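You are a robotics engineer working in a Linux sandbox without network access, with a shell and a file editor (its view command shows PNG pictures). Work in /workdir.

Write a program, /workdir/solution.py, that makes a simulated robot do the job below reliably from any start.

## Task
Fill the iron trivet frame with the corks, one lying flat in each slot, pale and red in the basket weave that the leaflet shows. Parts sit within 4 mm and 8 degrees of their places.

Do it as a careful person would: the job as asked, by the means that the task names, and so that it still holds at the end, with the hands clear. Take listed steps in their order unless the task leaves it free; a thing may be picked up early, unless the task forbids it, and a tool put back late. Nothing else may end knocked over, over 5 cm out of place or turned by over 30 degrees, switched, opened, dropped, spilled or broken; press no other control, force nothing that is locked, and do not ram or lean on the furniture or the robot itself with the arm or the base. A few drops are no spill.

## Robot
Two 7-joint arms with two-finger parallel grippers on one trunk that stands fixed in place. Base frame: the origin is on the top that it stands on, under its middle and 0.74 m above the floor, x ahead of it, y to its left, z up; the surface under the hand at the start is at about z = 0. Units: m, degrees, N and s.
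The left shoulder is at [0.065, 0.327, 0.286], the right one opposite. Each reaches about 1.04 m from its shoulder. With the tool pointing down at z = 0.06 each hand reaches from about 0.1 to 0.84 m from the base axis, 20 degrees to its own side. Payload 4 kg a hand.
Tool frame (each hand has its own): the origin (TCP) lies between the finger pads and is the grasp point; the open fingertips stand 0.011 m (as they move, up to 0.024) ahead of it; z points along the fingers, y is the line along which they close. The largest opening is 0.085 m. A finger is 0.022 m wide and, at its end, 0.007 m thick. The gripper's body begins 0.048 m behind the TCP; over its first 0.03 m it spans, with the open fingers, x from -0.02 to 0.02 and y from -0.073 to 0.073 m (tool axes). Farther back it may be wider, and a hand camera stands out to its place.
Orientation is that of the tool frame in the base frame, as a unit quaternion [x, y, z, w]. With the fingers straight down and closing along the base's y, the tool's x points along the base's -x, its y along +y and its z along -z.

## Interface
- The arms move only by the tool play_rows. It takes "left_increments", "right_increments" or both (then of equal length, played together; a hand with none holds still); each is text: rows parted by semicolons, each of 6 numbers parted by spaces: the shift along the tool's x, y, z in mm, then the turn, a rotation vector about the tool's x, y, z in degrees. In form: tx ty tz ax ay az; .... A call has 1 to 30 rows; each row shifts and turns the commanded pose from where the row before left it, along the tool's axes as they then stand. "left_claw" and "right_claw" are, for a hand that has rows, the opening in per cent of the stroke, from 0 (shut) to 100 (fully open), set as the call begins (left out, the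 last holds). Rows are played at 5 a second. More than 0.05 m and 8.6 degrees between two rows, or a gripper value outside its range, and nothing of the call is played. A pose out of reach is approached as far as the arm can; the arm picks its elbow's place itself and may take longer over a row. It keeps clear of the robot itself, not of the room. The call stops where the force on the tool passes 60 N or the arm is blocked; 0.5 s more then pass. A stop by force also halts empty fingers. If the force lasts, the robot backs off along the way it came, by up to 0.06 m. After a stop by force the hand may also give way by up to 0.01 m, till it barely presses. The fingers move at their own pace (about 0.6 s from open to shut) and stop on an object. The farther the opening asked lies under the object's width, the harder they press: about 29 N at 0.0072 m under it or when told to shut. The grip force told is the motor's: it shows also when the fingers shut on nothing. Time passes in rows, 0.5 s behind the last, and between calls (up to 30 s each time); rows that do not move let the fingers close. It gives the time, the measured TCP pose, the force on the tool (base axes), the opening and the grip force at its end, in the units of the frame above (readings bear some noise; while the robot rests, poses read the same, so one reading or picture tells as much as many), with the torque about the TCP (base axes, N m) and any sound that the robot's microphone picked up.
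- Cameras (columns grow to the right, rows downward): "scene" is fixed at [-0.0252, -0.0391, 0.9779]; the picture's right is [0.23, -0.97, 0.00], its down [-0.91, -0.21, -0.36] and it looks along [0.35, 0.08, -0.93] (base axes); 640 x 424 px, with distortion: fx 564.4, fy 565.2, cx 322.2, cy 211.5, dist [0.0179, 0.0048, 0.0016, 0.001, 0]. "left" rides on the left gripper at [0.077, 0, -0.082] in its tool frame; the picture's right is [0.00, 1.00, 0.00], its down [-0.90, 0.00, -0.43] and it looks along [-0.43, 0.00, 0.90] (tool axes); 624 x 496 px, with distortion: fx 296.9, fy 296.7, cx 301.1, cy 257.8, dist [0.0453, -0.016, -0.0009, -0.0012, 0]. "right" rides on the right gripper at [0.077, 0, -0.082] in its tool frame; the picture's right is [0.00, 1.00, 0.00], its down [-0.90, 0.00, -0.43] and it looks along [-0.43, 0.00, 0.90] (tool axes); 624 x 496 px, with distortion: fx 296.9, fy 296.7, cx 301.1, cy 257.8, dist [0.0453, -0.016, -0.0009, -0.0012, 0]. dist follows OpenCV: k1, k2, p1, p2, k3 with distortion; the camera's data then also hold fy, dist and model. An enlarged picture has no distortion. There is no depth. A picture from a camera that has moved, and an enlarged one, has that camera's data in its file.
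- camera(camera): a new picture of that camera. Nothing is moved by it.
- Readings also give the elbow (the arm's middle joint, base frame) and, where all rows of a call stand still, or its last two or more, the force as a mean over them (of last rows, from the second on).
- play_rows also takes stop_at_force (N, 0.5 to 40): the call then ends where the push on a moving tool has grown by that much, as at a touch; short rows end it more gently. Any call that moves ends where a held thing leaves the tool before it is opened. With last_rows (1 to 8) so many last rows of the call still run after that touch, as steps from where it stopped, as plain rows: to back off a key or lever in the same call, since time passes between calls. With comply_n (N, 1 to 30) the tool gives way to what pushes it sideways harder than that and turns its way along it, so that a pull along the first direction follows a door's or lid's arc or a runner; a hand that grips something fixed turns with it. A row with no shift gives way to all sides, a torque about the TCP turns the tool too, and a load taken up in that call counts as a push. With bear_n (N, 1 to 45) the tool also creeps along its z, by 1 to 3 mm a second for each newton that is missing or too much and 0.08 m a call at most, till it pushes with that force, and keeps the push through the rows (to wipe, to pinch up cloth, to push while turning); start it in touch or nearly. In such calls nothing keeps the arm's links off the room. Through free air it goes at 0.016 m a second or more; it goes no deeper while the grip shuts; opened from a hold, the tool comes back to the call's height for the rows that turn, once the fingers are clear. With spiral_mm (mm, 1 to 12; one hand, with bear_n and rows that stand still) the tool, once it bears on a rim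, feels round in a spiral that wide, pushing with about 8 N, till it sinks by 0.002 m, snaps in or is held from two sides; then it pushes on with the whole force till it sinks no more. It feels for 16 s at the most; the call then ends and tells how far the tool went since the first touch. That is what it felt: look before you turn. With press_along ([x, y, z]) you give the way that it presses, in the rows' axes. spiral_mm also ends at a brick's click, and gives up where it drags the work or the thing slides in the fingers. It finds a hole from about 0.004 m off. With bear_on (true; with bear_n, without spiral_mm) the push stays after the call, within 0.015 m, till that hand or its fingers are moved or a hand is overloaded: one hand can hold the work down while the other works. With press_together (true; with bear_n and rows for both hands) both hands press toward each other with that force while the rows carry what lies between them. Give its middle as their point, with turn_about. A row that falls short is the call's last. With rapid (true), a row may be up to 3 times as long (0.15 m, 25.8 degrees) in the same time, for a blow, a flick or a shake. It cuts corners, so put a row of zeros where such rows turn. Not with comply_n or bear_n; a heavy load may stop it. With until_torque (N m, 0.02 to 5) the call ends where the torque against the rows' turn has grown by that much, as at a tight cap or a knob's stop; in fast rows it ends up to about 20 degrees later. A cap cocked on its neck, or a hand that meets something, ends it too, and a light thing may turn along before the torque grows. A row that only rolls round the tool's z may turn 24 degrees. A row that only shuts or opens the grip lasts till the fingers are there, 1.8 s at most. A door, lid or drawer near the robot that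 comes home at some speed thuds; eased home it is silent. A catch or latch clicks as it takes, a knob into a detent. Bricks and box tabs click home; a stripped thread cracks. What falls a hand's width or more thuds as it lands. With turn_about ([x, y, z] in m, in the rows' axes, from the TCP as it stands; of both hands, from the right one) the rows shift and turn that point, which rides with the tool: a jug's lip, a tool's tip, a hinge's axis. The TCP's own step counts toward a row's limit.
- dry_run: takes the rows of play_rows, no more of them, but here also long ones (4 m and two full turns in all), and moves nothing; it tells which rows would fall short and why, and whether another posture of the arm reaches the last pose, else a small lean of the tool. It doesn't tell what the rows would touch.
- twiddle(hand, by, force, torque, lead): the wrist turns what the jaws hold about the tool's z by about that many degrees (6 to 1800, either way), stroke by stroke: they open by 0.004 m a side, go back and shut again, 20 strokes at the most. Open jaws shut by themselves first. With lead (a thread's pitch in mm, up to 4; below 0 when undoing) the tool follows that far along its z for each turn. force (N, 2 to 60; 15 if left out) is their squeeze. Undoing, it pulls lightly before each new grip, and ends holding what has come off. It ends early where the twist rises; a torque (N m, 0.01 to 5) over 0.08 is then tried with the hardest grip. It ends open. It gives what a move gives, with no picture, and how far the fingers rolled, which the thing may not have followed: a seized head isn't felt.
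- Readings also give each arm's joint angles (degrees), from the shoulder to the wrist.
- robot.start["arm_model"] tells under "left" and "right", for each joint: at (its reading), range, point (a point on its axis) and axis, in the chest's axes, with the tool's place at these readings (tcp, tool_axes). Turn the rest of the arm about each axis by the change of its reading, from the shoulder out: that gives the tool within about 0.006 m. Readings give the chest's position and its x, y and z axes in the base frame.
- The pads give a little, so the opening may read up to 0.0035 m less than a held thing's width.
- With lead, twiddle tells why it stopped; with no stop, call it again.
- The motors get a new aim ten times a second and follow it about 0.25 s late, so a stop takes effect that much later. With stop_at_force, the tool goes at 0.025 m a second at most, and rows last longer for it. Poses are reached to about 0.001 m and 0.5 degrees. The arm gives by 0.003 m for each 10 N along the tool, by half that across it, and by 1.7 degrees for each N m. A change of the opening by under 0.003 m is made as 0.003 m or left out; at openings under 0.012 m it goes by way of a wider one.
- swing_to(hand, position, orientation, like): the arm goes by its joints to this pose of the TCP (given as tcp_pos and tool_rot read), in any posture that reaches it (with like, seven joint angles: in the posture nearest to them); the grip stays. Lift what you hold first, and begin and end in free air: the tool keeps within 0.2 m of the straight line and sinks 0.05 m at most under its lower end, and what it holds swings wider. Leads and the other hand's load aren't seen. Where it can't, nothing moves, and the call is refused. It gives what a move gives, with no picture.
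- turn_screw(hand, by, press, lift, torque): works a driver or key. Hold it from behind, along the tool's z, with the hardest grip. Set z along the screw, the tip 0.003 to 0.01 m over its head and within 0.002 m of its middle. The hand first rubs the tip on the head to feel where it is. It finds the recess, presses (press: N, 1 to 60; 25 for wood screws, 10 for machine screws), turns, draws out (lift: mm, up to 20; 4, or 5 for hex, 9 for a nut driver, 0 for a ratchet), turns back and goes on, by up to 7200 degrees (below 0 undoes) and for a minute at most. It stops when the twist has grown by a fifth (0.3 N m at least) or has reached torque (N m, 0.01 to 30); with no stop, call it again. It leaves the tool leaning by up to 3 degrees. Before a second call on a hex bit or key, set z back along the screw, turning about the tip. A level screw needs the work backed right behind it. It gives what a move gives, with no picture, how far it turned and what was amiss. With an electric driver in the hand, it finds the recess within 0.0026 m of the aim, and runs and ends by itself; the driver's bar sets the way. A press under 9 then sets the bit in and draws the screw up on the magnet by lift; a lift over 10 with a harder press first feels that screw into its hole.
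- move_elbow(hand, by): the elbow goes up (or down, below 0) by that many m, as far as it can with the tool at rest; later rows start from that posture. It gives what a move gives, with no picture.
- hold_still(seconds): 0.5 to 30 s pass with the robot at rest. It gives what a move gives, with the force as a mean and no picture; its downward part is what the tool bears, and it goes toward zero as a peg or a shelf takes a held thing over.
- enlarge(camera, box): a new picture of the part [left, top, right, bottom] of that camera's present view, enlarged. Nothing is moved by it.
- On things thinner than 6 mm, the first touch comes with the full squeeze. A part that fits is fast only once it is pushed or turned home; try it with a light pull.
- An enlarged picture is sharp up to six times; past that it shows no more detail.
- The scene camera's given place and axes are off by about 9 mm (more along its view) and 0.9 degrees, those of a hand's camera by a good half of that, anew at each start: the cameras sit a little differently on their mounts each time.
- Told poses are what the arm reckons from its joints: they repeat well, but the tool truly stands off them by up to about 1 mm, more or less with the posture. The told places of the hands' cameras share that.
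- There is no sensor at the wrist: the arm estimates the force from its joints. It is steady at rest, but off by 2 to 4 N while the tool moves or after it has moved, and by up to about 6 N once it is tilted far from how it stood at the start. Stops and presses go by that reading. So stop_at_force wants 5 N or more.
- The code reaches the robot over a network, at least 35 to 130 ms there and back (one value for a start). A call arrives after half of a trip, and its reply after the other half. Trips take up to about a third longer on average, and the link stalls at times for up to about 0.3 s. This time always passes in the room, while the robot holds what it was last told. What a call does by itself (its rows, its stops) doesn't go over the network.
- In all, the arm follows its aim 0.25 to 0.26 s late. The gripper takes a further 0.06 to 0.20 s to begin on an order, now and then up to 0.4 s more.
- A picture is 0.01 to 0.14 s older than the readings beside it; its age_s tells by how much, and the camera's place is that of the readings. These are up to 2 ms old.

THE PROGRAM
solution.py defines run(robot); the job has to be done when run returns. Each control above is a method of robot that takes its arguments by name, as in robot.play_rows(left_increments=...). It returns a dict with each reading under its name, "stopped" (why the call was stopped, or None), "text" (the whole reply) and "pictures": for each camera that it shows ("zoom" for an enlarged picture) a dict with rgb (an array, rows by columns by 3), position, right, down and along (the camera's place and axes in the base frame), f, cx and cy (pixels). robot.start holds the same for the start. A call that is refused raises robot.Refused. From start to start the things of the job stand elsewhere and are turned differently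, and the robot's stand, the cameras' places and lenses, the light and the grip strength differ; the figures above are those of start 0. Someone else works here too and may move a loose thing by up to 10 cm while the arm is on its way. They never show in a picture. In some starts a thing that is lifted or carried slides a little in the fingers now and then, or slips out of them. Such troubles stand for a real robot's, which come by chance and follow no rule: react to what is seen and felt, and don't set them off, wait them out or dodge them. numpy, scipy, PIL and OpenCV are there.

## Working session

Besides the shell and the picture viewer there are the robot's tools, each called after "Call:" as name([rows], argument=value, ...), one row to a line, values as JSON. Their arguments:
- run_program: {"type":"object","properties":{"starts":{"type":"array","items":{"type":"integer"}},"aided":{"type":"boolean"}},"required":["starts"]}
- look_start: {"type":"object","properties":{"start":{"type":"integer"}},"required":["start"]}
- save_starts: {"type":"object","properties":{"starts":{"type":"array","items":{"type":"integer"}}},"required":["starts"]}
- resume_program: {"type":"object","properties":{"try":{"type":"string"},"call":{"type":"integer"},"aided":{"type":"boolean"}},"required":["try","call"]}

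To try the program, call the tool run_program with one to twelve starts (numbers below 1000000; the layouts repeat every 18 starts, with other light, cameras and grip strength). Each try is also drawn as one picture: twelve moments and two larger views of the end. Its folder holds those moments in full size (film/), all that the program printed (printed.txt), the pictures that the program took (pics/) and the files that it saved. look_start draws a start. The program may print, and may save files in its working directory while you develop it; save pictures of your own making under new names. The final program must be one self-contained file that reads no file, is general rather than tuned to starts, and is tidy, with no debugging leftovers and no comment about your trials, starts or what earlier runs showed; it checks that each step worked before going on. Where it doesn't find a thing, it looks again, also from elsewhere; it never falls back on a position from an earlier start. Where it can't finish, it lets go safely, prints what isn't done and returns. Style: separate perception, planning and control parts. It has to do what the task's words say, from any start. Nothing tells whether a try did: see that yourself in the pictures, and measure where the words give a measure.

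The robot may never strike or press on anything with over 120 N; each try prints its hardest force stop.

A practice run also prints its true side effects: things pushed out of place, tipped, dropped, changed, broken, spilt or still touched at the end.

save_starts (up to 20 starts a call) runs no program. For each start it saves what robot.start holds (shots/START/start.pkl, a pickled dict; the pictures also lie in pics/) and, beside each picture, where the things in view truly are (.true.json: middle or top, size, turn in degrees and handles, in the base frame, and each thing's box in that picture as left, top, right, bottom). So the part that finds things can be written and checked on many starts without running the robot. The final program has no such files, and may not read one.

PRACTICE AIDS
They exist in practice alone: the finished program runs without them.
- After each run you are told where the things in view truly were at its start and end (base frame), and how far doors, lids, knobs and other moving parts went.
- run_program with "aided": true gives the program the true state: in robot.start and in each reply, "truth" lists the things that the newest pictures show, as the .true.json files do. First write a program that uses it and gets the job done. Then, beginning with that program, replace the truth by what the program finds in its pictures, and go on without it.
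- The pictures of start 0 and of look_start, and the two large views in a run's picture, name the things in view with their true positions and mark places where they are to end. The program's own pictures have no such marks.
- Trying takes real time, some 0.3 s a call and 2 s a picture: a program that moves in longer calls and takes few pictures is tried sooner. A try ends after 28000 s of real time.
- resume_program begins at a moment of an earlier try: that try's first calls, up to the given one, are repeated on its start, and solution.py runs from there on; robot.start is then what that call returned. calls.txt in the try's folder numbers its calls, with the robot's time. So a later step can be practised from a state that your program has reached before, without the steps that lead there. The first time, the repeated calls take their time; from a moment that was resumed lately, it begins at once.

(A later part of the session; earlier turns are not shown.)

```bash
cd /workdir; cat src/p1_perception.py
```

```text
# ======================================================================================
# Perception
# ======================================================================================

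WORK_AREA = ((0.02, 0.68), (-0.62, 1.12))
CAMERA_AXES = turn("y", -CAMERA_TILT) @ turn("z", 90)  # in the tool frame


def tone_of(rgb):
    """Red against green, green against blue, and brightness, all as logarithms."""
    log = np.log(np.maximum(rgb, 0.0) + 4.0)
    return np.stack([log[..., 0] - log[..., 1], log[..., 1] - log[..., 2], log[..., 1]], -1)


class View:
    """A picture of a hand camera, with its geometry and its colour classes."""

    def __init__(self, picture, opening, mount=None, table_tone=None):
        self.rgb = np.asarray(picture["rgb"], np.float32)
        self.focus = np.array([picture["f"], picture.get("fy", picture["f"])])
        self.middle = np.array([picture["cx"], picture["cy"]])
        self.distortion = np.asarray(picture.get("dist", np.zeros(5)), float)
        u, _, vt = np.linalg.svd(np.c_[picture["right"], picture["down"], picture["along"]])
        self.told = Pose(np.asarray(picture["position"], float), u @ vt)
        tool_axes = self.told.axes @ CAMERA_AXES.T
        self.tool = Pose(self.told.position - tool_axes @ CAMERA_PLACE, tool_axes)
        self.set_mount(np.zeros(6) if mount is None else mount)
        self.smooth = cv2.GaussianBlur(self.rgb, (0, 0), 0.9)
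        self.free = np.pad(np.ones(np.subtract(self.rgb.shape[:2], 4), np.float32), 2)
        self._hide_gripper(opening, 0.004 if mount is None else 0.0012)
        self.table_tone = self._table_tone() if table_tone is None else table_tone

    def set_mount(self, mount):
        """Correct the told camera pose by a shift and a rotation vector in its own axes."""
        twist = Rotation.from_rotvec(mount[3:], degrees=True).as_matrix()
        self.camera = Pose(self.told.to_base(mount[:3]), self.told.axes @ twist)

    def project(self, points):
        local = self.camera.to_local(points)
        depth = np.maximum(local[..., 2], 1e-3)
        x, y = np.clip(local[..., 0] / depth, -3, 3), np.clip(local[..., 1] / depth, -3, 3)
        r2 = np.minimum(x * x + y * y, 2.5)
        k1, k2, p1, p2, k3 = self.distortion
        gain = 1 + r2 * (k1 + r2 * (k2 + r2 * k3))
        u = x * gain + 2 * p1 * x * y + p2 * (r2 + 2 * x * x)
        v = y * gain + 2 * p2 * x * y + p1 * (r2 + 2 * y * y)
        return np.stack([u, v], -1) * self.focus + self.middle

    @staticmethod
    def sample(image, pixels, border=cv2.BORDER_REPLICATE):
        pixels = pixels.astype(np.float32)
        if pixels.ndim == 2:
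            return View.sample(image, pixels[None], border)[0]
        return cv2.remap(image, pixels, None, cv2.INTER_LINEAR, borderMode=border)

    def is_free(self, pixels):
        """Whether pixels are in the picture and not on the fingers."""
        return self.sample(self.free, pixels, cv2.BORDER_CONSTANT) > 0.99

    def shows(self, points):
        return self.is_free(self.project(points))

    def hide(self, *point_sets):
        """Take the hull of each set of points out of what the view is said to show."""
        for points in point_sets:
            hull = cv2.convexHull(self.project(points).round().astype(np.int32))
            cv2.fillConvexPoly(self.free, hull, 0)

    def hide_cork(self, cork):
        self.hide(cork.pose.to_base(1.1 * cork_outline(self, cork.pose).points))

    def classes(self, rgb):
        """Colour classes, judged against the table so that the light's cast drops out."""
        redness, yellowness, light = np.moveaxis(tone_of(rgb) - self.table_tone, -1, 0)
        neutral = (redness > -0.35) & (redness < -0.08)
        return {
            "red": (redness > 0.15) & (yellowness < -0.22),
            "pale": (redness > -0.2) & (redness < 0.2) & (yellowness > -0.22) & (light > -1.8),
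            "wood": (np.abs(redness) < 0.2) & (yellowness > -0.12),
            "tray": (redness < -0.35) & (yellowness > -0.5) & (yellowness < -0.1),
            "iron": neutral & (yellowness < -0.26) & (light < -0.45),
            "paper": neutral & (yellowness < -0.2) & (light > -0.1),
        }

    def leaves(self, inside, before, after):
        """Whether steps from one colour to another lead off a cork, or off the iron."""
        if inside != "iron":
            return self.classes(before)[inside]
        inner, outer = tone_of(before) - self.table_tone, tone_of(after) - self.table_tone
        grey = (inner[..., 0] > -0.35) & (inner[..., 0] < 0.0) & (inner[..., 1] < -0.12)
        wooden = (np.abs(outer[..., 0]) < 0.15) & (outer[..., 1] > -0.2)
        return grey & wooden & (outer[..., 1] - inner[..., 1] > 0.15)

    def classes_at(self, points):
        return self.classes(self.sample(self.smooth, self.project(points)))

    def _hide_gripper(self, opening, margin):
        inner, tip = opening / 2 - margin, fingertip_reach(opening)
        outer = opening / 2 + PAD_THICKNESS + margin
        pad, link = 0.011 + margin, 0.0175 + margin
        fingers = np.r_[
            box_points((-pad, pad), (inner, outer), (tip, tip - 0.04)),
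            box_points((-pad, pad), (outer + 0.006,), (tip - 0.028, tip - 0.04)),
        ]
        links = np.r_[
            box_points((-link, link), (inner, outer + 0.01), (tip - 0.044,)),
            box_points((-link, link), (0.012, 0.073 + margin), (-0.07,)),
            box_points((-link, link), (outer + 0.026,), (tip - 0.058,)),
        ]
        palm = box_points((-0.02, 0.02 + margin), (0.0, 0.04), (-0.048, -0.08))
        for part in (fingers, links, palm):
            self.hide(self.tool.to_base(part), self.tool.to_base(part * (1, -1, 1)))

    def _table_tone(self):
        points = box_points(np.arange(0.05, 0.5, 0.005), np.arange(-0.35, 0.5, 0.005), [0.0])
        tone = tone_of(self.sample(self.smooth, self.project(points)))
        wood = self.shows(points) & (tone[:, 0] > 0.15) & (tone[:, 0] < 0.5) & (tone[:, 1] > 0.3)
        return np.median(tone[wood] if wood.any() else tone, axis=0)


class TopView:
    """A view redrawn on a level grid: rows run along x and columns along y."""

    def __init__(self, view, height, cell, area=WORK_AREA):
        self.cell = cell
        xs, ys = (np.arange(low, high, cell) for low, high in area)
        self.points = np.stack(np.broadcast_arrays(xs[:, None], ys[None], height), -1)
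        pixels_per_cell = view.focus[0] * cell / (view.camera.position[2] - height)
        image = cv2.GaussianBlur(view.rgb, (0, 0), max(0.6, 0.45 * pixels_per_cell))
        self.rgb = view.sample(image, view.project(self.points))
        self.seen = view.shows(self.points)
        self.classes = {name: mask & self.seen for name, mask in view.classes(self.rgb).items()}


def area_around(centre, half):
    return (centre[0] - half, centre[0] + half), (centre[1] - half, centre[1] + half)


def is_in_sight(cork, views, area):
    """Whether a search of an area in some views would have come upon a cork."""
    corners = cork.pose.to_base(box_points((-0.03, 0.03), (-0.018, 0.018), [0.0]))
    low, high = np.transpose(area)
    within = ((low < corners[:, :2]) & (corners[:, :2] < high)).all()
    steep = all(unit(view.camera.position - cork.centre)[2] > 0.68 for view in views)
    return within and steep and all(view.shows(corners).all() for view in views)


# ---- fitting outlines to edges -------------------------------------------------------


@dataclass
class Outline:
    """Points on a thing's outline in its own frame, with their directions and sides."""

    points: np.ndarray
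    tangents: np.ndarray
    outward: np.ndarray
    sides: np.ndarray


@dataclass
class Edges:
    """The edges that one view shows along an outline."""

    view: View
    outline: Outline
    pixels: np.ndarray
    normals: np.ndarray
    visible: np.ndarray
    found: np.ndarray

    def misses(self, pose):
        drawn = self.view.project(pose.to_base(self.outline.points))
        return ((drawn - self.pixels) * self.normals).sum(axis=1)

    def fitting(self, pose, tolerance):
        scale = self.view.focus[0] / np.linalg.norm(self.view.camera.position - pose.position)
        return self.found & (np.abs(self.misses(pose)) < max(0.9, tolerance * scale))


def trace_edges(view, outline, pose, reach, inside, masked=True):
    """Look across an outline, up to reach away, for steps out of the colour class inside."""
    points = pose.to_base(outline.points)
    drawn = view.project(points)
    tangents = unit(view.project(points + 1e-3 * outline.tangents @ pose.axes.T) - drawn)
    normals = np.c_[tangents[:, 1], -tangents[:, 0]]
    outward = view.project(points + 1e-3 * outline.outward @ pose.axes.T) - drawn
    normals *= np.where((outward * normals).sum(axis=1) < 0, -1, 1)[:, None]

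    span = max(1.5, reach * view.focus[0] / np.linalg.norm(view.camera.position - pose.position))
    rim = 6
    steps = np.arange(-round(2 * span) - rim, round(2 * span) + rim + 1) * 0.5
    lines = drawn[:, None] + steps[None, :, None] * normals[:, None]
    profile = sum(view.sample(view.rgb, lines + k * tangents[:, None]) for k in (-1, 0, 1)) / 3
    slope = gaussian_filter1d(profile, 1.5, axis=1, order=1)
    level = gaussian_filter1d(profile, 1.5, axis=1)
    before, after = level[:, : -2 * rim], level[:, 2 * rim :]
    contrast = np.linalg.norm(after - before, axis=2) / ((after + before).mean(axis=2) / 2 + 12)
    steepness = np.linalg.norm(slope, axis=2)
    left, here, right = (steepness[:, rim + k : len(steps) - rim + k] for k in (-1, 0, 1))
    usable = (here >= left) & (here >= right) & (contrast > 0.12)
    usable &= view.leaves(inside, before, after)
    nearness = np.exp(-0.5 * (steps[rim:-rim] / span) ** 2)
    merit = usable * np.sqrt(here * contrast) * nearness

    best = (np.arange(len(drawn)), merit.argmax(axis=1))
    bend = np.minimum(left[best] - 2 * here[best] + right[best], -1e-6)
    offset = steps[rim:-rim][best[1]] + 0.25 * np.clip((left[best] - right[best]) / bend, -1, 1)
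    pixels = drawn + offset[:, None] * normals
    visible = view.is_free(drawn) & view.is_free(pixels) if masked else np.ones(len(points), bool)
    return Edges(view, outline, pixels, normals, visible, visible & (merit[best] > 0))


def settle(misses, values, prior, spread, scale):
    """Robust least squares on misses in pixels, with a loose pull toward the prior."""
    for _ in range(4):
        now = misses(values)
        slopes = np.array([misses(values + 0.01 * d) - now for d in np.diag(spread)]).T * 100
        weighted = slopes.T / (1 + (now / scale) ** 2)
        pull = (values - prior) / spread
        step = np.linalg.solve(weighted @ slopes + np.eye(len(values)), weighted @ now + pull)
        values = values - step * spread
    return values


def fit_outline(views, outline_of, pose_of, start, spread, reaches, inside, masked=True):
    """Fit a pose's values to edges; gives them with the edges found at the end."""
    values, edges = start, []
    for reach in reaches:
        pose = pose_of(values)
        edges = [trace_edges(v, outline_of(v, pose), pose, reach, inside, masked) for v in views]

        def misses(trial):
            trial_pose = pose_of(trial)
            return np.concatenate([e.misses(trial_pose)[e.found] for e in edges])

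        values = settle(misses, values, start, np.asarray(spread), max(0.5, 400 * reach))
    return values, edges


# ---- the frame -----------------------------------------------------------------------


def frame_outline(view, pose):
    """The rim's upper edge, or the lower one on sides that face the camera."""
    camera, count = pose.to_local(view.camera.position), 72
    parts = []
    for side in range(4):
        normal, tangent, _ = turn("z", 90 * side).T
        height = FRAME_TOP if camera @ normal < FRAME_HALF else FRAME_FEET
        along = np.linspace(-0.93, 0.93, count)[:, None] * tangent
        points = FRAME_HALF * (normal + along) + height * UP
        parts.append((points, [tangent] * count, [normal] * count, [side] * count))
    return Outline(*map(np.concatenate, zip(*parts)))


def fit_frame(view, guess, reaches=(0.004, 0.002, 0.001), tolerance=0.0008, ways=(0, 1)):
    """The frame close to a guess, or None if the picture does not bear it out.

    ways lists the frame's axes along which its edges have to fix its place. Along any
    other axis for which too little of the rim is seen, the guess stands.
    """
    start = np.array([guess.x, guess.y, guess.yaw])
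    values, (edges,) = fit_outline(
        [view], frame_outline, lambda v: Frame(*v).pose, start, (0.003, 0.003, 1.0), reaches, "iron"
    )
    pose = Frame(*values).pose
    counts = np.bincount(edges.outline.sides[edges.fitting(pose, tolerance)], minlength=4)
    fixed = counts[:2] + counts[2:] >= 10
    if not fixed[list(ways)].all() or counts.sum() < max(40, 0.33 * edges.visible.sum()):
        return None
    x, y, _ = pose.to_base(pose.to_local(guess.pose.position) * np.r_[~fixed, 0])
    return Frame(x, y, values[2])


def with_weave_direction(view, frame):
    """Turn the frame by a quarter if the lines between paired slots run the other way."""
    along, across = np.linspace(-0.017, 0.017, 15), np.linspace(-0.006, 0.006, 25)
    strip = box_points(along, across, [FRAME_TOP]).reshape(len(along), len(across), 3)
    vote = 0.0
    for row, cell, _ in SLOTS[::2]:
        middle = np.array([cell - 1, row - 1, 0]) * CELL_PITCH
        strips = [frame.pose.to_base(middle + strip @ turn("z", a).T) for a in (0, 90)]
        if all(view.shows(points).all() for points in strips):
            lines = [np.median(view.sample(view.rgb, view.project(s)), axis=0) for s in strips]
            lengthwise, crosswise = (np.log(line + 4).std(axis=0).sum() for line in lines)
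            sign = 1 if WEAVE[row][cell] == "pale" else -1
            vote += sign * (lengthwise - crosswise) / (lengthwise + crosswise + 1e-6)
    if abs(vote) < 0.8:
        return None
    return Frame(frame.x, frame.y, frame.yaw + (0 if vote > 0 else 90))


def find_frame(view, area=WORK_AREA):
    """Search a view for the dark square rim with bare table around it."""
    top = TopView(view, FRAME_TOP, 0.003, area)
    iron, wood, seen = (
        m.astype(np.float32) for m in (top.classes["iron"], top.classes["pale"], top.seen)
    )
    offsets = np.arange(-50, 51) * top.cell
    grid = box_points(offsets, offsets, [0.0]).reshape(len(offsets), len(offsets), 3)

    def share(mask, band):
        kernel = (band / band.sum()).astype(np.float32)
        sums = [cv2.filter2D(m, -1, kernel, borderType=cv2.BORDER_CONSTANT) for m in (mask, seen)]
        return sums[0] / np.maximum(sums[1], 0.55)

    guesses = []
    for yaw in np.arange(0, 90, 5.0):
        reach = Square(0, 0, yaw).reach_of(grid)
        rim, around = (reach > 0.074) & (reach < 0.084), (reach > 0.087) & (reach < 0.101)
        score = share(iron, rim) + share(0.5 * (wood - iron), around)
        best = np.unravel_index(score.argmax(), score.shape)
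        guesses.append((score[best], Frame(*top.points[best][:2], yaw)))
    for score, guess in sorted(guesses, key=lambda g: -g[0])[:3]:
        rough = score > 0.75 and fit_frame(view, guess, (0.012, 0.008, 0.005, 0.004), 0.004)
        if rough:
            return with_weave_direction(view, rough)
    return None


def calibrate_mount(views, frame):
    """Find how the camera truly sits on the hand from several views of the frame.

    Gives the mount's correction and the frame, or None if the views do not agree.
    """
    prior = np.r_[np.zeros(6), frame.x, frame.y, frame.yaw]
    spread = np.array([0.005] * 3 + [0.6] * 3 + [0.02, 0.02, 5.0])
    values, edges = prior, []

    def misses(trial):
        parts = []
        for found in edges:
            found.view.set_mount(trial[:6])
            upper = found.outline.points[:, 2] > FRAME_FEET
            parts.append(found.misses(Frame(*trial[6:]).pose)[found.found & upper])
        return np.concatenate(parts + [(trial - prior) / spread])

    for reach in (0.025, 0.015, 0.006, 0.003, 0.0015):
        pose = Frame(*values[6:]).pose
        edges = [trace_edges(v, frame_outline(v, pose), pose, reach, "iron") for v in views]
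        values = least_squares(misses, values, loss="cauchy", f_scale=250 * reach, x_scale=spread).x
        misses(values)
    pose = Frame(*values[6:]).pose
    agreed = all(e.fitting(pose, 0.0008).sum() > 0.6 * e.visible.sum() for e in edges)
    if not agreed or np.abs((values - prior) / spread)[:6].max() > 4:
        return None
    return values[:6], Frame(*values[6:])


# ---- corks ---------------------------------------------------------------------------


def cork_outline(view, pose, half=CORK_HALF):
    """The silhouette of a cork: two straight flanks (sides 0, 1) and two arcs (2, 3)."""
    camera = pose.to_local(view.camera.position)
    axis = np.array([1.0, 0.0, 0.0])
    toward = unit(camera * (0, 1, 1))
    aside = np.cross(axis, toward)
    grazing = np.arccos(min(1.0, CORK_RADIUS / max(np.hypot(camera[1], camera[2]), 1e-6)))
    parts = []
    for side, sign in enumerate((1, -1)):
        normal = np.cos(grazing) * toward + sign * np.sin(grazing) * aside
        points = np.linspace(-0.019, 0.019, 16)[:, None] * axis + CORK_RADIUS * normal
        parts.append((points, [axis] * 16, [normal] * 16, [side] * 16))
    for side, sign in enumerate((1, -1), start=2):
        facing = -toward if sign * camera[0] > half else toward
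        angles = np.radians(np.linspace(-52, 52, 10))[:, None]
        spokes = np.cos(angles) * facing + np.sin(angles) * aside
        points = sign * half * axis + (CORK_RADIUS - CORK_BEVEL) * spokes
        parts.append((points, np.cross(axis, spokes), [sign * axis] * 10, [side] * 10))
    return Outline(*map(np.concatenate, zip(*parts)))


def facing_side(view, cork):
    """Points spread over the cork's side toward the camera."""
    toward = unit(cork.pose.to_local(view.camera.position) * (0, 1, 1))
    aside = np.cross((1.0, 0.0, 0.0), toward)
    patch = box_points(np.linspace(-0.019, 0.019, 9), (-0.007, -0.0035, 0, 0.0035, 0.007), [0.009])
    return cork.pose.to_base(patch @ np.array([(1.0, 0.0, 0.0), aside, toward]))


def colour_share(view, cork):
    return view.classes_at(facing_side(view, cork))[cork.colour].mean()


def is_wood(view, cork):
    """Whether a seemingly pale cork is a patch of the table, which is darker and redder."""
    tones = tone_of(view.sample(view.smooth, view.project(facing_side(view, cork))))
    redness, _, light = np.median(tones, axis=0) - view.table_tone
    return cork.colour == "pale" and (light < -0.3 or light - 6 * redness < 0.05)


def fit_cork(views, guess, spread, reaches, held=False):
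    """Fit a cork near a guess; spread says how free its x, y, z, yaw and tilt are.

    Its support is 0 unless it has its colour and three of its four sides are seen:
    one may lie in deep shadow or behind a neighbour.
    """

    def cork_of(values):
        return Cork(guess.colour, values[:3], values[3], values[4])

    start = np.r_[guess.centre, guess.yaw, guess.tilt]
    outline = partial(cork_outline, half=CORK_HALF - held * PAD_GIVE)
    values, edges = fit_outline(
        views, outline, lambda v: cork_of(v).pose, start, spread, reaches, guess.colour, not held
    )
    cork = cork_of(values)
    sides = edges[0].outline.sides
    fitting = np.array([e.fitting(cork.pose, 0.0006) for e in edges])
    shares = sorted(fitting[:, sides == side].mean(axis=1).max() for side in range(4))
    if shares[1] >= 0.4 and max(colour_share(view, cork) for view in views) > 0.6:
        visible = sum(e.visible.sum() for e in edges)
        cork.support = fitting.sum() / max(visible, len(sides))
    return cork


def cork_guesses(top):
    """Places where a top view shows an oblong of a cork's colour, with edges all round."""
    log = np.log(top.rgb + 10.0)
    slopes = [cv2.Sobel(log, -1, *order, scale=1 / 8) for order in ((0, 1), (1, 0))]
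    pad = round(0.04 / top.cell)
    rows, columns = top.seen.shape
    xx, xy, yy = (
        np.pad((slopes[i] * slopes[j]).sum(axis=2) * top.seen, pad)
        for i, j in ((0, 0), (0, 1), (1, 1))
    )
    masks = {c: np.pad(top.classes[c].astype(np.float32), pad) for c in ("pale", "red")}

    def edges_across(direction):
        x, y, _ = direction
        strength = np.sqrt(np.maximum(xx * x * x + 2 * xy * x * y + yy * y * y, 0.0))
        return cv2.dilate(np.clip((strength - 0.03) / 0.07, 0, 1), np.ones((2, 2), np.uint8))

    def mean_over(image, axes, along, across):
        shifts = (box_points(along, across, [0]) @ axes.T / top.cell).round().astype(int) + pad
        return np.mean([image[i : i + rows : 2, j : j + columns : 2] for i, j, _ in shifts], 0)

    yaws = np.arange(0, 180, 10.0)
    lengthwise, crosswise = np.linspace(-0.017, 0.017, 6), np.array([-0.005, 0, 0.005])
    scores = {colour: [] for colour in masks}
    for axes in turn("z", yaws):
        ends, flanks = edges_across(axes[:, 0]), edges_across(axes[:, 1])
        shape = 1 - 0.5 * mean_over(flanks, axes, lengthwise[[0, -1]], crosswise * 0.8)
        for sign in (1, -1):
            flank = [mean_over(flanks, axes, lengthwise, [sign * w]) for w in (0.011, 0.0135)]
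            end = [mean_over(ends, axes, [sign * n], crosswise) for n in (0.023, 0.026, 0.029)]
            shape = shape * np.max(flank, axis=0) * np.sqrt(np.max(end, axis=0))
        for colour, mask in masks.items():
            scores[colour].append(shape * mean_over(mask, axes, lengthwise, crosswise * 1.3) ** 2)
    guesses = []
    for colour, stack in scores.items():
        best, yaw = np.max(stack, axis=0), yaws[np.argmax(stack, axis=0)]
        best = cv2.GaussianBlur(best.astype(np.float32), (0, 0), 0.6)
        peaks = (best > 0.12) & (best == cv2.dilate(best, np.ones((5, 5), np.uint8)))
        for i, j in zip(*np.nonzero(peaks)):
            guesses.append(Cork(colour, top.points[2 * i, 2 * j], yaw[i, j], support=best[i, j]))
    return sorted(guesses, key=lambda cork: -cork.support)[:80]


def without_overlaps(corks):
    kept = []
    for cork in sorted(corks, key=lambda c: -c.support):
        if not any(cork.overlaps(other) for other in kept):
            kept.append(cork)
    return kept


def moved_to_height(view, cork, height):
    """The cork moved along the line of sight, so that it looks much the same."""
    ray = cork.centre - view.camera.position
    return replace(cork, centre=cork.centre + ray * (height - cork.centre[2]) / ray[2])


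def surroundings(view, cork):
    """The share of each colour class on a ring around a cork."""
    ring = turn("z", np.arange(0, 360, 15.0))[:, :, 0] * 0.032
    classes = view.classes_at(cork.centre + ring - CORK_RADIUS * UP)
    return {name: mask.mean() for name, mask in classes.items()}


def is_in_work_area(view, cork):
    """Whether a cork is surrounded by the table and the things of the job."""
    around = surroundings(view, cork)
    return sum(around[name] for name in ("tray", "wood", "iron", "red")) > 0.55


def find_lying_corks(view, area, expected=()):
    """Corks that lie flat on the table or a tray, whether expected there or not."""
    corks = []
    for guess in [*expected, *cork_guesses(TopView(view, TRAY_FLOOR + CORK_RADIUS, 0.0015, area))]:
        if not is_in_work_area(view, guess):
            continue
        on_tray = surroundings(view, guess)["tray"] > 0.42
        guess = moved_to_height(view, guess, CORK_RADIUS + on_tray * TRAY_FLOOR)
        for turned, reach in ((0, 0.006), (0, 0.003), (20, 0.005), (-20, 0.005)):
            if any(cork.support > 0.9 and cork.overlaps(guess) for cork in corks):
                break
            start = replace(guess, yaw=guess.yaw + turned, tilt=0.0)
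            cork = fit_cork([view], start, (0.006, 0.006, 0.0003, 10, 0.05), (reach, 0.003, 0.0015))
            if cork.support > 0.65 and (on_tray or not is_wood(view, cork)):
                corks.append(cork)
    return without_overlaps(corks)


def find_corks_in_depth(views, area, seated):
    """Corks at any height and tilt, other than the seated ones, from several views."""
    corks = []
    for view in views:
        for guess in cork_guesses(TopView(view, 0.025, 0.0015, area)):
            starts = [moved_to_height(view, guess, z) for z in (0.014, 0.022, 0.031, 0.04)]
            known = seated + [cork for cork in corks if cork.support > 0.8]
            if any(s.is_near(c, 0.006, 12) for s, c in product(starts, known)):
                continue
            if is_in_work_area(view, guess):
                spread, reaches = (0.006, 0.006, 0.006, 10.0, 12.0), (0.006, 0.004, 0.002, 0.001)
                corks += [fit_cork(views, start, spread, reaches) for start in starts]
    likely = [
        cork
        for cork in corks
        if cork.support > 0.6
        and CORK_RADIUS - 0.004 < cork.centre[2] < 0.05
        and not all(is_wood(view, cork) for view in views)
        and not any(cork.overlaps(other) for other in seated)
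    ]
    return without_overlaps(likely)


def refit_cork(view, cork):
    """A cork of known height and tilt in a new view, or None if it is no longer there."""
    fit = fit_cork([view], cork, (0.003, 0.003, 0.001, 4.0, 2.0), (0.004, 0.002, 0.001))
    return fit if fit.support > 0.55 else None


def find_held_cork(view, expected):
    """The cork that the pads hold by its ends; it may have slid from where it is expected."""
    cork = fit_cork([view], expected, [0.0005] * 3 + [0.7, 0.5], (0.0013, 0.0008), held=True)
    if cork.support > 0.74:
        return cork
    fits = []
    for aside, out in ((0, 0), (0, 4), (-4, 2), (4, 2), (0, 8), (0, -4), (-5, 7), (5, 7)):
        guess = replace(expected, centre=expected.centre + view.tool.axes @ (aside, 0, out) / 1000)
        spread, reaches = [0.002] * 3 + [0.7, 0.5], (0.003, 0.0015, 0.0008)
        cork = fit_cork([view], guess, spread, reaches, held=True)
        if cork.support > 0.7 and abs(view.tool.to_local(cork.centre)[1]) < 0.002:
            fits.append(cork)
    return max(fits, key=lambda c: c.support - 20 * c.gap_to(expected)[0], default=None)


def is_seated(views, frame, slot):
    """Whether the slot's cork lies in it, well within what the task allows."""
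    seat = frame.seat(slot)
    height, tilt, most_turned = (0.003, 4.0, 5) if len(views) > 1 else (0.0003, 0.1, 3)
    for reach in (0.0013, 0.0025):
        cork = fit_cork(views, seat, (0.002, 0.002, height, 3.0, tilt), (reach, 0.0013, 0.0008))
        in_place = np.abs(seat.pose.to_local(cork.centre)).max() < 0.0026
        if cork.support > 0.55 and in_place and cork.gap_to(seat)[1] < most_turned:
            return True
    return False


def is_empty(view, frame, slot):
    """Whether no cork shows in the part of a slot's mouth that is in sight."""
    mouth = box_points(np.linspace(-0.017, 0.017, 9), (-0.003, 0, 0.003), [0.0])
    points = frame.seat(slot).pose.to_base(mouth)
    classes = view.classes_at(points)
    return ((classes["pale"] | classes["red"]) & view.shows(points)).mean() < 0.15


def is_bare_tray(view, place):
    """Whether nothing but tray shows where a cork is to be laid down."""
    room = box_points(np.linspace(-0.03, 0.03, 9), np.linspace(-0.024, 0.024, 7), [-CORK_RADIUS])
    points = place.pose.to_base(room)
    in_sight = view.shows(points)
    return (view.classes_at(points)["tray"] & in_sight).sum() > max(15, 0.85 * in_sight.sum())


# ---- trays and boards ----------------------------------------------------------------


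def find_trays(view):
    """The green trays that a view shows whole."""
    top = TopView(view, TRAY_FLOOR, 0.002)
    mask = cv2.morphologyEx(top.classes["tray"].astype(np.uint8), cv2.MORPH_OPEN, np.ones((3, 3)))
    trays = []
    for contour in cv2.findContours(mask, cv2.RETR_EXTERNAL, cv2.CHAIN_APPROX_SIMPLE)[0]:
        corners = top.points[contour[:, 0, 1], contour[:, 0, 0], :2].astype(np.float32)
        (x, y), size, yaw = cv2.minAreaRect(corners)
        if np.abs(np.array(size) - 2 * TRAY_HALF).max() < 0.018:
            trays.append(Square(x, y, yaw))
    return trays


def find_boards(view):
    """Boards that face the robot, from the lines where bare table gives way to paper."""
    top = TopView(view, 0.0, 0.002)
    paper, wood, iron, tray = (
        top.classes[name].astype(np.float32) for name in ("paper", "wood", "iron", "tray")
    )
    behind = cv2.blur(paper, (5, 30), anchor=(2, 0)) > 0.3
    before = cv2.blur(wood, (1, 8), anchor=(0, 7)) > 0.4
    before &= cv2.blur(wood + iron + tray, (9, 30), anchor=(4, 29)) > 0.7
    deep = cv2.blur(paper - 0.8 * wood, (15, 30), anchor=(7, 0)) > 0
    starts = (paper > 0) & behind & before & deep & (top.points[..., 0] > 0.3)
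    feet = top.points[starts.argmax(axis=0), np.arange(starts.shape[1])][starts.any(axis=0)]
    boards = []
    while len(feet) and len(boards) < 3:
        lines = []
        for axes in turn("z", np.arange(-25, 25.1, 0.5)):
            depth = feet @ axes[:, 0]
            on_line = np.abs(depth[:, None] - depth) < 0.003
            lines.append((on_line[on_line.sum(axis=1).argmax()], axes))
        on_line, axes = max(lines, key=lambda line: line[0].sum())
        if on_line.sum() * top.cell < 0.12:
            break
        local = feet[on_line] @ axes
        low, high = np.percentile(local[:, 1], (1, 99))
        middle = axes @ np.array([np.median(local[:, 0]), (low + high) / 2, 0.0])
        unseen = max(0.0, BOARD_WIDTH - (high - low))
        boards.append(Board(Pose(middle, axes), (high - low) / 2 + unseen + 0.01))
        feet = feet[~on_line]
    return boards
```

```bash
cd /workdir; cat src/p2_planning.py
```

```text
# ======================================================================================
# Planning
# ======================================================================================

SIDE = {"left": 1, "right": -1}
LEFT_SHOULDER = np.array([0.06, 0.33, 0.2858])
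UPPER_ARM, FOREARM, WRIST_TO_TCP = 0.4208, 0.3143, 0.3095
JOINT_LIMITS = np.array([175, 126, 175, 145, 175, 117, 175.0])
ELBOW_SWIVELS = np.arange(-40, 41, 10.0)
ELBOW_CLEARANCE = 0.12  # from the trunk's axis
WRIST_CLEARANCE = 0.16  # from the other shoulder, as seen from above
COLUMN_RADIUS = 0.066  # of the column under each shoulder, with a margin
FINGERS_DOWN = np.diag([-1.0, 1.0, -1.0])

# Balls that enclose the hand, its camera and the wrist: x, y, z in the tool frame, radius.
HAND_BALLS = np.array(
    [(0, y, 0.006, 0.018) for y in (-0.03, 0.03)]
    + [(0, y, -0.058, 0.026) for y in (-0.048, 0.048)]
    + [(0, 0, z, 0.05) for z in (-0.11, -0.16, -0.21, -0.26, -0.31)]
    + [(0.08, 0, -0.095, 0.036)]
)
BOARD_MARGIN = 0.008
SWING_FLOOR = 0.055  # no part of the hand goes lower than this while the arm swings
HOVER = 0.07
LEAST_DROP = 0.007  # a cork is let go this far over its seat, where the slot is still roomy
CHANGE_OF_ARMS = 4.0  # in units of posture cost


# ---- the arms ------------------------------------------------------------------------


def shoulder_of(hand):
    return LEFT_SHOULDER * (1, SIDE[hand], 1)


def tool_pose(hand, joints):
    q = joints * np.array([-SIDE[hand], 1, SIDE[hand], 1, SIDE[hand], 1, SIDE[hand]])
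    upper = turn("z", q[0]) @ turn("y", q[1]) @ turn("z", q[2])
    fore = upper @ turn("y", q[3])
    tool = fore @ turn("z", q[4]) @ turn("y", q[5]) @ turn("z", q[6] + 180)
    arm = UPPER_ARM * upper[:, 2] + FOREARM * fore[:, 2] + WRIST_TO_TCP * tool[:, 2]
    return Pose(shoulder_of(hand) + arm, tool)


def zyz_angles(matrices):
    first = np.arctan2(matrices[:, 1, 2], matrices[:, 0, 2])
    last = np.arctan2(matrices[:, 2, 1], -matrices[:, 2, 0])
    return np.degrees([first, np.arccos(np.clip(matrices[:, 2, 2], -1, 1)), last]).T


def posture(hand, pose):
    """The cost and joint angles of the easiest elbow-up posture; inf if out of reach."""
    origin, wrist_point = shoulder_of(hand), pose.position - WRIST_TO_TCP * pose.axes[:, 2]
    reach = wrist_point - origin
    span, line = np.linalg.norm(reach), unit(reach)
    along = (UPPER_ARM**2 - FOREARM**2 + span**2) / (2 * span)
    if along >= UPPER_ARM or np.hypot(*(wrist_point - origin * (1, -1, 1))[:2]) < WRIST_CLEARANCE:
        return np.inf, None
    above, swivel = unit(UP - line * line[2]), np.radians(ELBOW_SWIVELS)[:, None]
    outward = np.cos(swivel) * above + np.sin(swivel) * np.cross(line, above)
    elbow = along * line + np.sqrt(UPPER_ARM**2 - along**2) * outward
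    upper, fore = unit(elbow), unit(reach - elbow)
    hinge = unit(np.cross(upper, fore))
    upper_axes, fore_axes = (np.stack([np.cross(hinge, z), hinge, z], -1) for z in (upper, fore))

    shoulder = zyz_angles(upper_axes)
    leans_back = np.abs(shoulder[:, 2:]) > 90
    shoulder = np.where(leans_back, shoulder * (1, -1, 1) + (180, 0, 180), shoulder)
    bend = np.degrees(np.arccos((upper * fore).sum(axis=1)))
    wrist = zyz_angles(fore_axes.transpose(0, 2, 1) @ pose.axes @ turn("z", 180))
    side = SIDE[hand]
    joints = wrap(np.c_[shoulder * (-side, 1, side), bend, wrist * (side, 1, side)])

    margins = np.delete(JOINT_LIMITS - np.abs(joints), 3, axis=1)
    cost = np.abs(ELBOW_SWIVELS) / 30 + np.maximum(0, 35 - margins).sum(axis=1) / 15
    cost += np.maximum(0, bend - 139) / 3 + np.maximum(0, 35 - bend) / 10
    cost += np.maximum(0, 22 - joints[:, 5]) / 10
    cost[(margins.min(axis=1) < 10) | (bend > JOINT_LIMITS[3] - 2.5) | (bend < 15)] = np.inf
    cost[np.linalg.norm((origin + elbow)[:, :2], axis=1) < ELBOW_CLEARANCE] = np.inf
    return cost.min(), joints[cost.argmin()]


def clears_boards(world, pose):
    centres, radii = pose.to_base(HAND_BALLS[:, :3]), HAND_BALLS[:, 3]
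    return all((board.distance(centres) > radii + BOARD_MARGIN).all() for board in world.boards)


def clears_columns(pose):
    centres, radii = pose.to_base(HAND_BALLS[:, :3]), HAND_BALLS[:, 3]
    apart = np.hypot(centres[:, 0] - LEFT_SHOULDER[0], np.abs(centres[:, 1]) - LEFT_SHOULDER[1])
    return (apart > radii + COLUMN_RADIUS).all()


def pose_cost(world, hand, pose):
    """Like posture, and inf where the hand would come too near a board or the robot."""
    clear = clears_boards(world, pose) and clears_columns(pose)
    return posture(hand, pose) if clear else (np.inf, None)


def lowest_point(pose):
    return (pose.to_base(HAND_BALLS[:, :3])[:, 2] - HAND_BALLS[:, 3]).min()


def swing_routes(world, hand, joints, goal):
    """Lists of poses with joint angles that lead to the goal and keep clear of the room."""
    here = tool_pose(hand, joints)
    floor = min(SWING_FLOOR, lowest_point(here), lowest_point(goal) - 0.005)
    hub = Pose(np.array([0.33, 0.1 * SIDE[hand], 0.36]), FINGERS_DOWN)
    rises = sorted(product((0, 0.08, 0.16, 0.25), repeat=2), key=sum)
    for middle, (first, last) in product(([], [hub]), rises):
        way = [here.shifted(first * UP)] * (first > 0) + middle
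        way += [goal.shifted(last * UP)] * (last > 0) + [goal]
        costs, postures = zip(*(posture(hand, pose) for pose in way))
        if np.isfinite(costs).all():
            legs = zip((joints,) + postures, postures)
            passed = (tool_pose(hand, q) for a, b in legs for q in np.linspace(a, b, 25)[2:])
            if all(clears_boards(world, p) and lowest_point(p) > floor for p in passed):
                yield list(zip(way, postures))


def rows_through(start, way, step, turn_step):
    """Increments along the tool's axes that lead through poses, in straight lines."""
    rows = []
    for goal in way:
        distance, angle = start.gap_to(goal)
        count = int(np.ceil(max(1, distance / step, angle / turn_step)))
        shift = (goal.position - start.position) / count * 1000
        twist = Rotation.from_matrix(start.axes.T @ goal.axes).as_rotvec(degrees=True) / count
        for k in range(count):
            axes = start.axes @ Rotation.from_rotvec(k * twist, degrees=True).as_matrix()
            rows.append(" ".join(f"{value:.3f}" for value in np.r_[shift @ axes, twist]))
        start = goal
    return rows


# ---- where to look from --------------------------------------------------------------


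def look_pose(spot, yaw, distance, lean=15.0):
    """A pose from which a spot shows a little above the picture's middle, clear of the fingers."""
    axes = turn("z", yaw) @ FINGERS_DOWN @ turn("y", lean)
    sight = axes @ turn("y", -15.0) @ UP
    return Pose(np.array([spot[0], spot[1], 0.0]) - distance * sight - axes @ CAMERA_PLACE, axes)


def easiest(world, hand, choices):
    """Of (extra cost, poses) choices, the cheapest with its cost; no poses if none is in reach."""
    rated = [
        (extra + sum(pose_cost(world, hand, pose)[0] for pose in poses) / len(poses), poses)
        for extra, poses in choices
    ]
    return min([(np.inf, [])] + rated, key=lambda choice: choice[0])


def overview_choices(spot, distance):
    return [(abs(yaw) / 15, [look_pose(spot, yaw, distance)]) for yaw in range(-90, 91, 15)]


def stereo_choices(spot, wanted_yaw):
    """Sets of poses at the corners of a triangle over a spot."""
    corners = np.array([(-0.01, 0.055, 0), (0.075, 0, 0), (-0.01, -0.055, 0)])
    choices = []
    for yaw in range(-135, 136, 15):
        poses = [look_pose(spot, yaw, 0.3).shifted(c) for c in corners @ turn("z", yaw).T]
        choices.append((abs(yaw - wanted_yaw) / 30, poses))
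    return choices


def calibration_choices(frame):
    """Sets of poses that show the frame from different sides, heights and slants."""
    shots = ((0, 0.28, 15, 0.1), (0, 0.28, 15, -0.1), (45, 0.36, 22, 0), (90, 0.24, 0, 0))
    choices = []
    for first, way in product(range(-90, 91, 30), (1, -1)):
        poses = []
        for yaw, distance, lean, aside in shots:
            pose = look_pose((frame.x, frame.y), first + way * yaw, distance, lean)
            poses.append(pose.shifted(aside * pose.axes[:, 1]))
        choices.append((abs(first + way * 45) / 90, poses))
    return choices


def search_spots(world):
    """Spots to look at for missing corks, the likeliest first."""
    grid = product((0.16, 0.36), world.frame.y + np.arange(-0.5, 0.51, 0.2))
    nearest_first = sorted(grid, key=lambda spot: abs(spot[1] - world.frame.y))
    return [(tray.x, tray.y) for tray in world.trays] + nearest_first


# ---- grips ---------------------------------------------------------------------------


@dataclass(frozen=True)
class Hold:
    """A way to hold a cork."""

    width: float
    openings: tuple  # to come down with, the roomiest first
    depths: tuple  # how far the fingertips pass the cork's axis, the best first
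    turns: tuple  # of the hand against the cork
    shifts: tuple  # along the cork
    cost: float


BY_ENDS = Hold(2 * CORK_HALF, (0.059, 0.053), (0.002, 0.0, -0.002, -0.004), (90, -90), (0,), 0)
BY_SIDES = Hold(2 * CORK_RADIUS, (0.036, 0.029), (0.005, 0.002), (0, 180), (0, -0.013, 0.013), 12)
RELEASE_GAP = 0.0058  # how far the jaws open to let go
PUSH_OPENING = 0.059
PICK_LEANS = (-20, -10, 0, 10, 20, 30, 38, 45)
PLACE_LEANS = (-10, 0, 10, 20, 30, 40)


@dataclass
class Grip:
    hand: str
    cork: Cork
    hold: Hold
    turned: float
    pose: Pose
    opening: float
    cost: float

    @property
    def kind(self):
        """What tells this grip from others that are worth a try when it has failed."""
        return self.hand, self.hold, self.turned


def hand_at(cork, turned, lean, offset):
    """The pose at which the cork's middle has the given offset in the tool frame."""
    axes = cork.pose.axes @ turn("z", turned) @ FINGERS_DOWN @ turn("y", lean)
    return Pose(cork.centre - axes @ offset, axes)


def finger_clearance(world, pose, width, opening, without=None):
    """How far the fingers stay above things while they move between width and opening."""
    edges, outer = np.linspace(-0.011, 0.011, 5), opening / 2 + PAD_THICKNESS
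    tip = fingertip_reach(width)
    finger = np.r_[
        box_points(edges, np.linspace(width / 2 + 0.002, outer, 5), (tip, tip - 0.012)),
        box_points(edges, (outer + 0.007,), (tip - 0.025,)),
        box_points(edges * 1.6, (outer + 0.012, outer + 0.024), (tip - 0.048,)),
    ]
    points = pose.to_base(np.r_[finger, finger * (1, -1, 1)])
    return (points[:, 2] - world.ground(points, without)).min()


def lean_cost(lean):
    return abs(lean) * (0.06 if lean < 0 else 0.03)


def best_grip(world, hand, joints, cork):
    """The cheapest grip on a cork that leaves room for the fingers, or None."""
    grips = []
    for hold in (BY_ENDS, BY_SIDES):
        for turned, lean in product(hold.turns, PICK_LEANS):
            tip = fingertip_reach(hold.width)
            cost, q = pose_cost(world, hand, hand_at(cork, turned, lean, (0, 0, tip)))
            if not np.isfinite(cost):
                continue
            cost += hold.cost + lean_cost(lean) + np.abs(q - joints).max() / 200
            cost += 8 * (cork.support < 0.85 and not world.is_on_tray(cork))
            for depth, opening, shift in product(hold.depths, hold.openings, hold.shifts):
                pose = hand_at(cork, turned, lean, (shift, 0, tip - depth))
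                if finger_clearance(world, pose, hold.width, opening, cork) > 0.001:
                    cramped = 500 * (hold.depths[0] - depth) + 200 * (hold.openings[0] - opening)
                    grip = Grip(hand, cork, hold, turned, pose, opening, cost + cramped)
                    grip.cost += 4 * cork.failures[grip.kind]
                    grips.append(grip)
                    break
        if grips and not cork.failures:
            break
    for grip in sorted(grips, key=lambda g: g.cost):
        if np.isfinite(pose_cost(world, hand, grip.pose.shifted(HOVER * UP))[0]):
            return grip
    return None


def place_poses(world, hand, target, hold, offset, joints=None):
    """Poses that hold a cork at a target, the easiest first, coming from some joint angles."""
    rated = []
    for turned, lean in product(hold.turns, PLACE_LEANS):
        pose = hand_at(target, turned, lean, offset)
        cost, q = pose_cost(world, hand, pose)
        if np.isfinite(cost + pose_cost(world, hand, pose.shifted(HOVER * UP))[0]):
            travel = 0.0 if joints is None else np.abs(q - joints).max() / 200
            rated.append((cost + 3 * lean_cost(lean) + travel, pose))
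    return [pose for _, pose in sorted(rated, key=lambda option: option[0])]


def release_pose(world, aim, cork, slot):
    """The aim, corrected so that the held cork is right over a slot, as low as the fingers can go."""
    seat = world.frame.seat(slot)
    twist = turn("z", wrap(seat.yaw - cork.yaw, 180))
    seated = Pose(seat.centre + twist @ (aim.position - cork.centre), twist @ aim.axes)
    spare = finger_clearance(world, seated, BY_ENDS.width, BY_ENDS.width + RELEASE_GAP)
    return seated.shifted(max(LEAST_DROP, 0.0008 - spare) * UP)


def carry_height(world):
    """The height at which a carried cork's axis passes over everything."""
    tops = [c.centre[2] + CORK_HALF * abs(c.axis[2]) + CORK_RADIUS for c in world.loose]
    return max(tops + [SEAT_HEIGHT + CORK_RADIUS]) + CORK_RADIUS + 0.014


def level_ways(world, start, goal, offset):
    """Ways that take the held point in a straight line while the hand turns either way round."""
    ends = start.to_base(offset), goal.to_base(offset)
    nearer = wrap(heading(goal.axes[:, 1]) - heading(start.axes[:, 1]))
    for swivel in (nearer, nearer - np.copysign(360, nearer)):
        rest = Rotation.from_matrix(start.axes.T @ turn("z", -swivel) @ goal.axes)
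        way = []
        for share in np.linspace(0, 1, 9)[1:]:
            tipped = start.axes @ Rotation.from_rotvec(share * rest.as_rotvec()).as_matrix()
            axes = turn("z", share * swivel) @ tipped
            way.append(Pose(ends[0] + share * (ends[1] - ends[0]) - axes @ offset, axes))
        if all(clears_boards(world, pose) for pose in way):
            yield way


def resting_places(world, cork):
    """Free places on the trays for a held cork, the nearest first."""
    grid = box_points(*[(-0.065, 0, 0.065)] * 2, [TRAY_FLOOR + CORK_RADIUS])
    spots = [spot for tray in world.trays for spot in tray.pose.to_base(grid)]
    free = [s for s in spots if all(np.linalg.norm(s - c.centre) > 0.058 for c in world.loose)]
    free.sort(key=lambda spot: np.linalg.norm(spot - cork.centre))
    return [Cork(cork.colour, spot, cork.yaw) for spot in free]


# ---- what to do next -----------------------------------------------------------------


def caught_slot(world, cork):
    """The slot in which a cork lies with one end up on the wall, if it is one of its colour."""
    for slot in set(SLOTS) - world.filled:
        seat = world.frame.seat(slot)
        along, across, above = seat.pose.to_local(cork.centre)
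        if abs(along) < 0.018 and abs(across) < 0.005 and above < 0.009:
            if cork.is_near(seat, 0.02, 28) and abs(cork.tilt) > 5:
                return slot
    return None


def push_poses(world, hand, cork, slot):
    """Two poses between which a finger pushes a caught cork's raised end into the slot."""
    seat, opening = world.frame.seat(slot), PUSH_OPENING
    outward = seat.axis * np.sign(seat.axis @ cork.axis * cork.tilt)
    raised_end = (cork.centre - seat.centre) @ outward + CORK_HALF
    offset = np.array([0, 0, fingertip_reach(opening)])
    for pose in place_poses(world, hand, seat, BY_ENDS, offset):
        stops = (raised_end + 0.006, CORK_HALF - 0.0015)
        poses = [pose.shifted((stop - opening / 2) * outward) for stop in stops]
        spare = min(finger_clearance(world, p, opening, opening, cork) for p in poses)
        return [p.shifted(max(0.001 - spare, 0.005) * UP) for p in poses]
    return None


def next_transfer(world, postures, working_hand):
    """The next grip and the slot that the cork goes to, or None.

    Corks that lie astray on the frame come first. Otherwise the slots are taken in the
    leaflet's order, each with the cork that is easiest to fetch.
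    """
    strays = [cork for cork in world.loose if world.is_on_frame(cork)]
    free = [slot for slot in SLOTS if slot not in world.filled | world.covered]
    tries = [(slot, strays) for slot in free + sorted(world.covered)]
    for slot, corks in tries + [(slot, world.loose) for slot in free]:
        grips = []
        for hand, joints in postures.items():
            if place_poses(world, hand, world.frame.seat(slot), BY_ENDS, (0, 0, 0.02)):
                fitting = [cork for cork in corks if cork.colour == slot_colour(slot)]
                grips += filter(None, (best_grip(world, hand, joints, c) for c in fitting))
        if grips:
            return min(grips, key=lambda g: g.cost + CHANGE_OF_ARMS * (g.hand != working_hand)), slot
    return None
```

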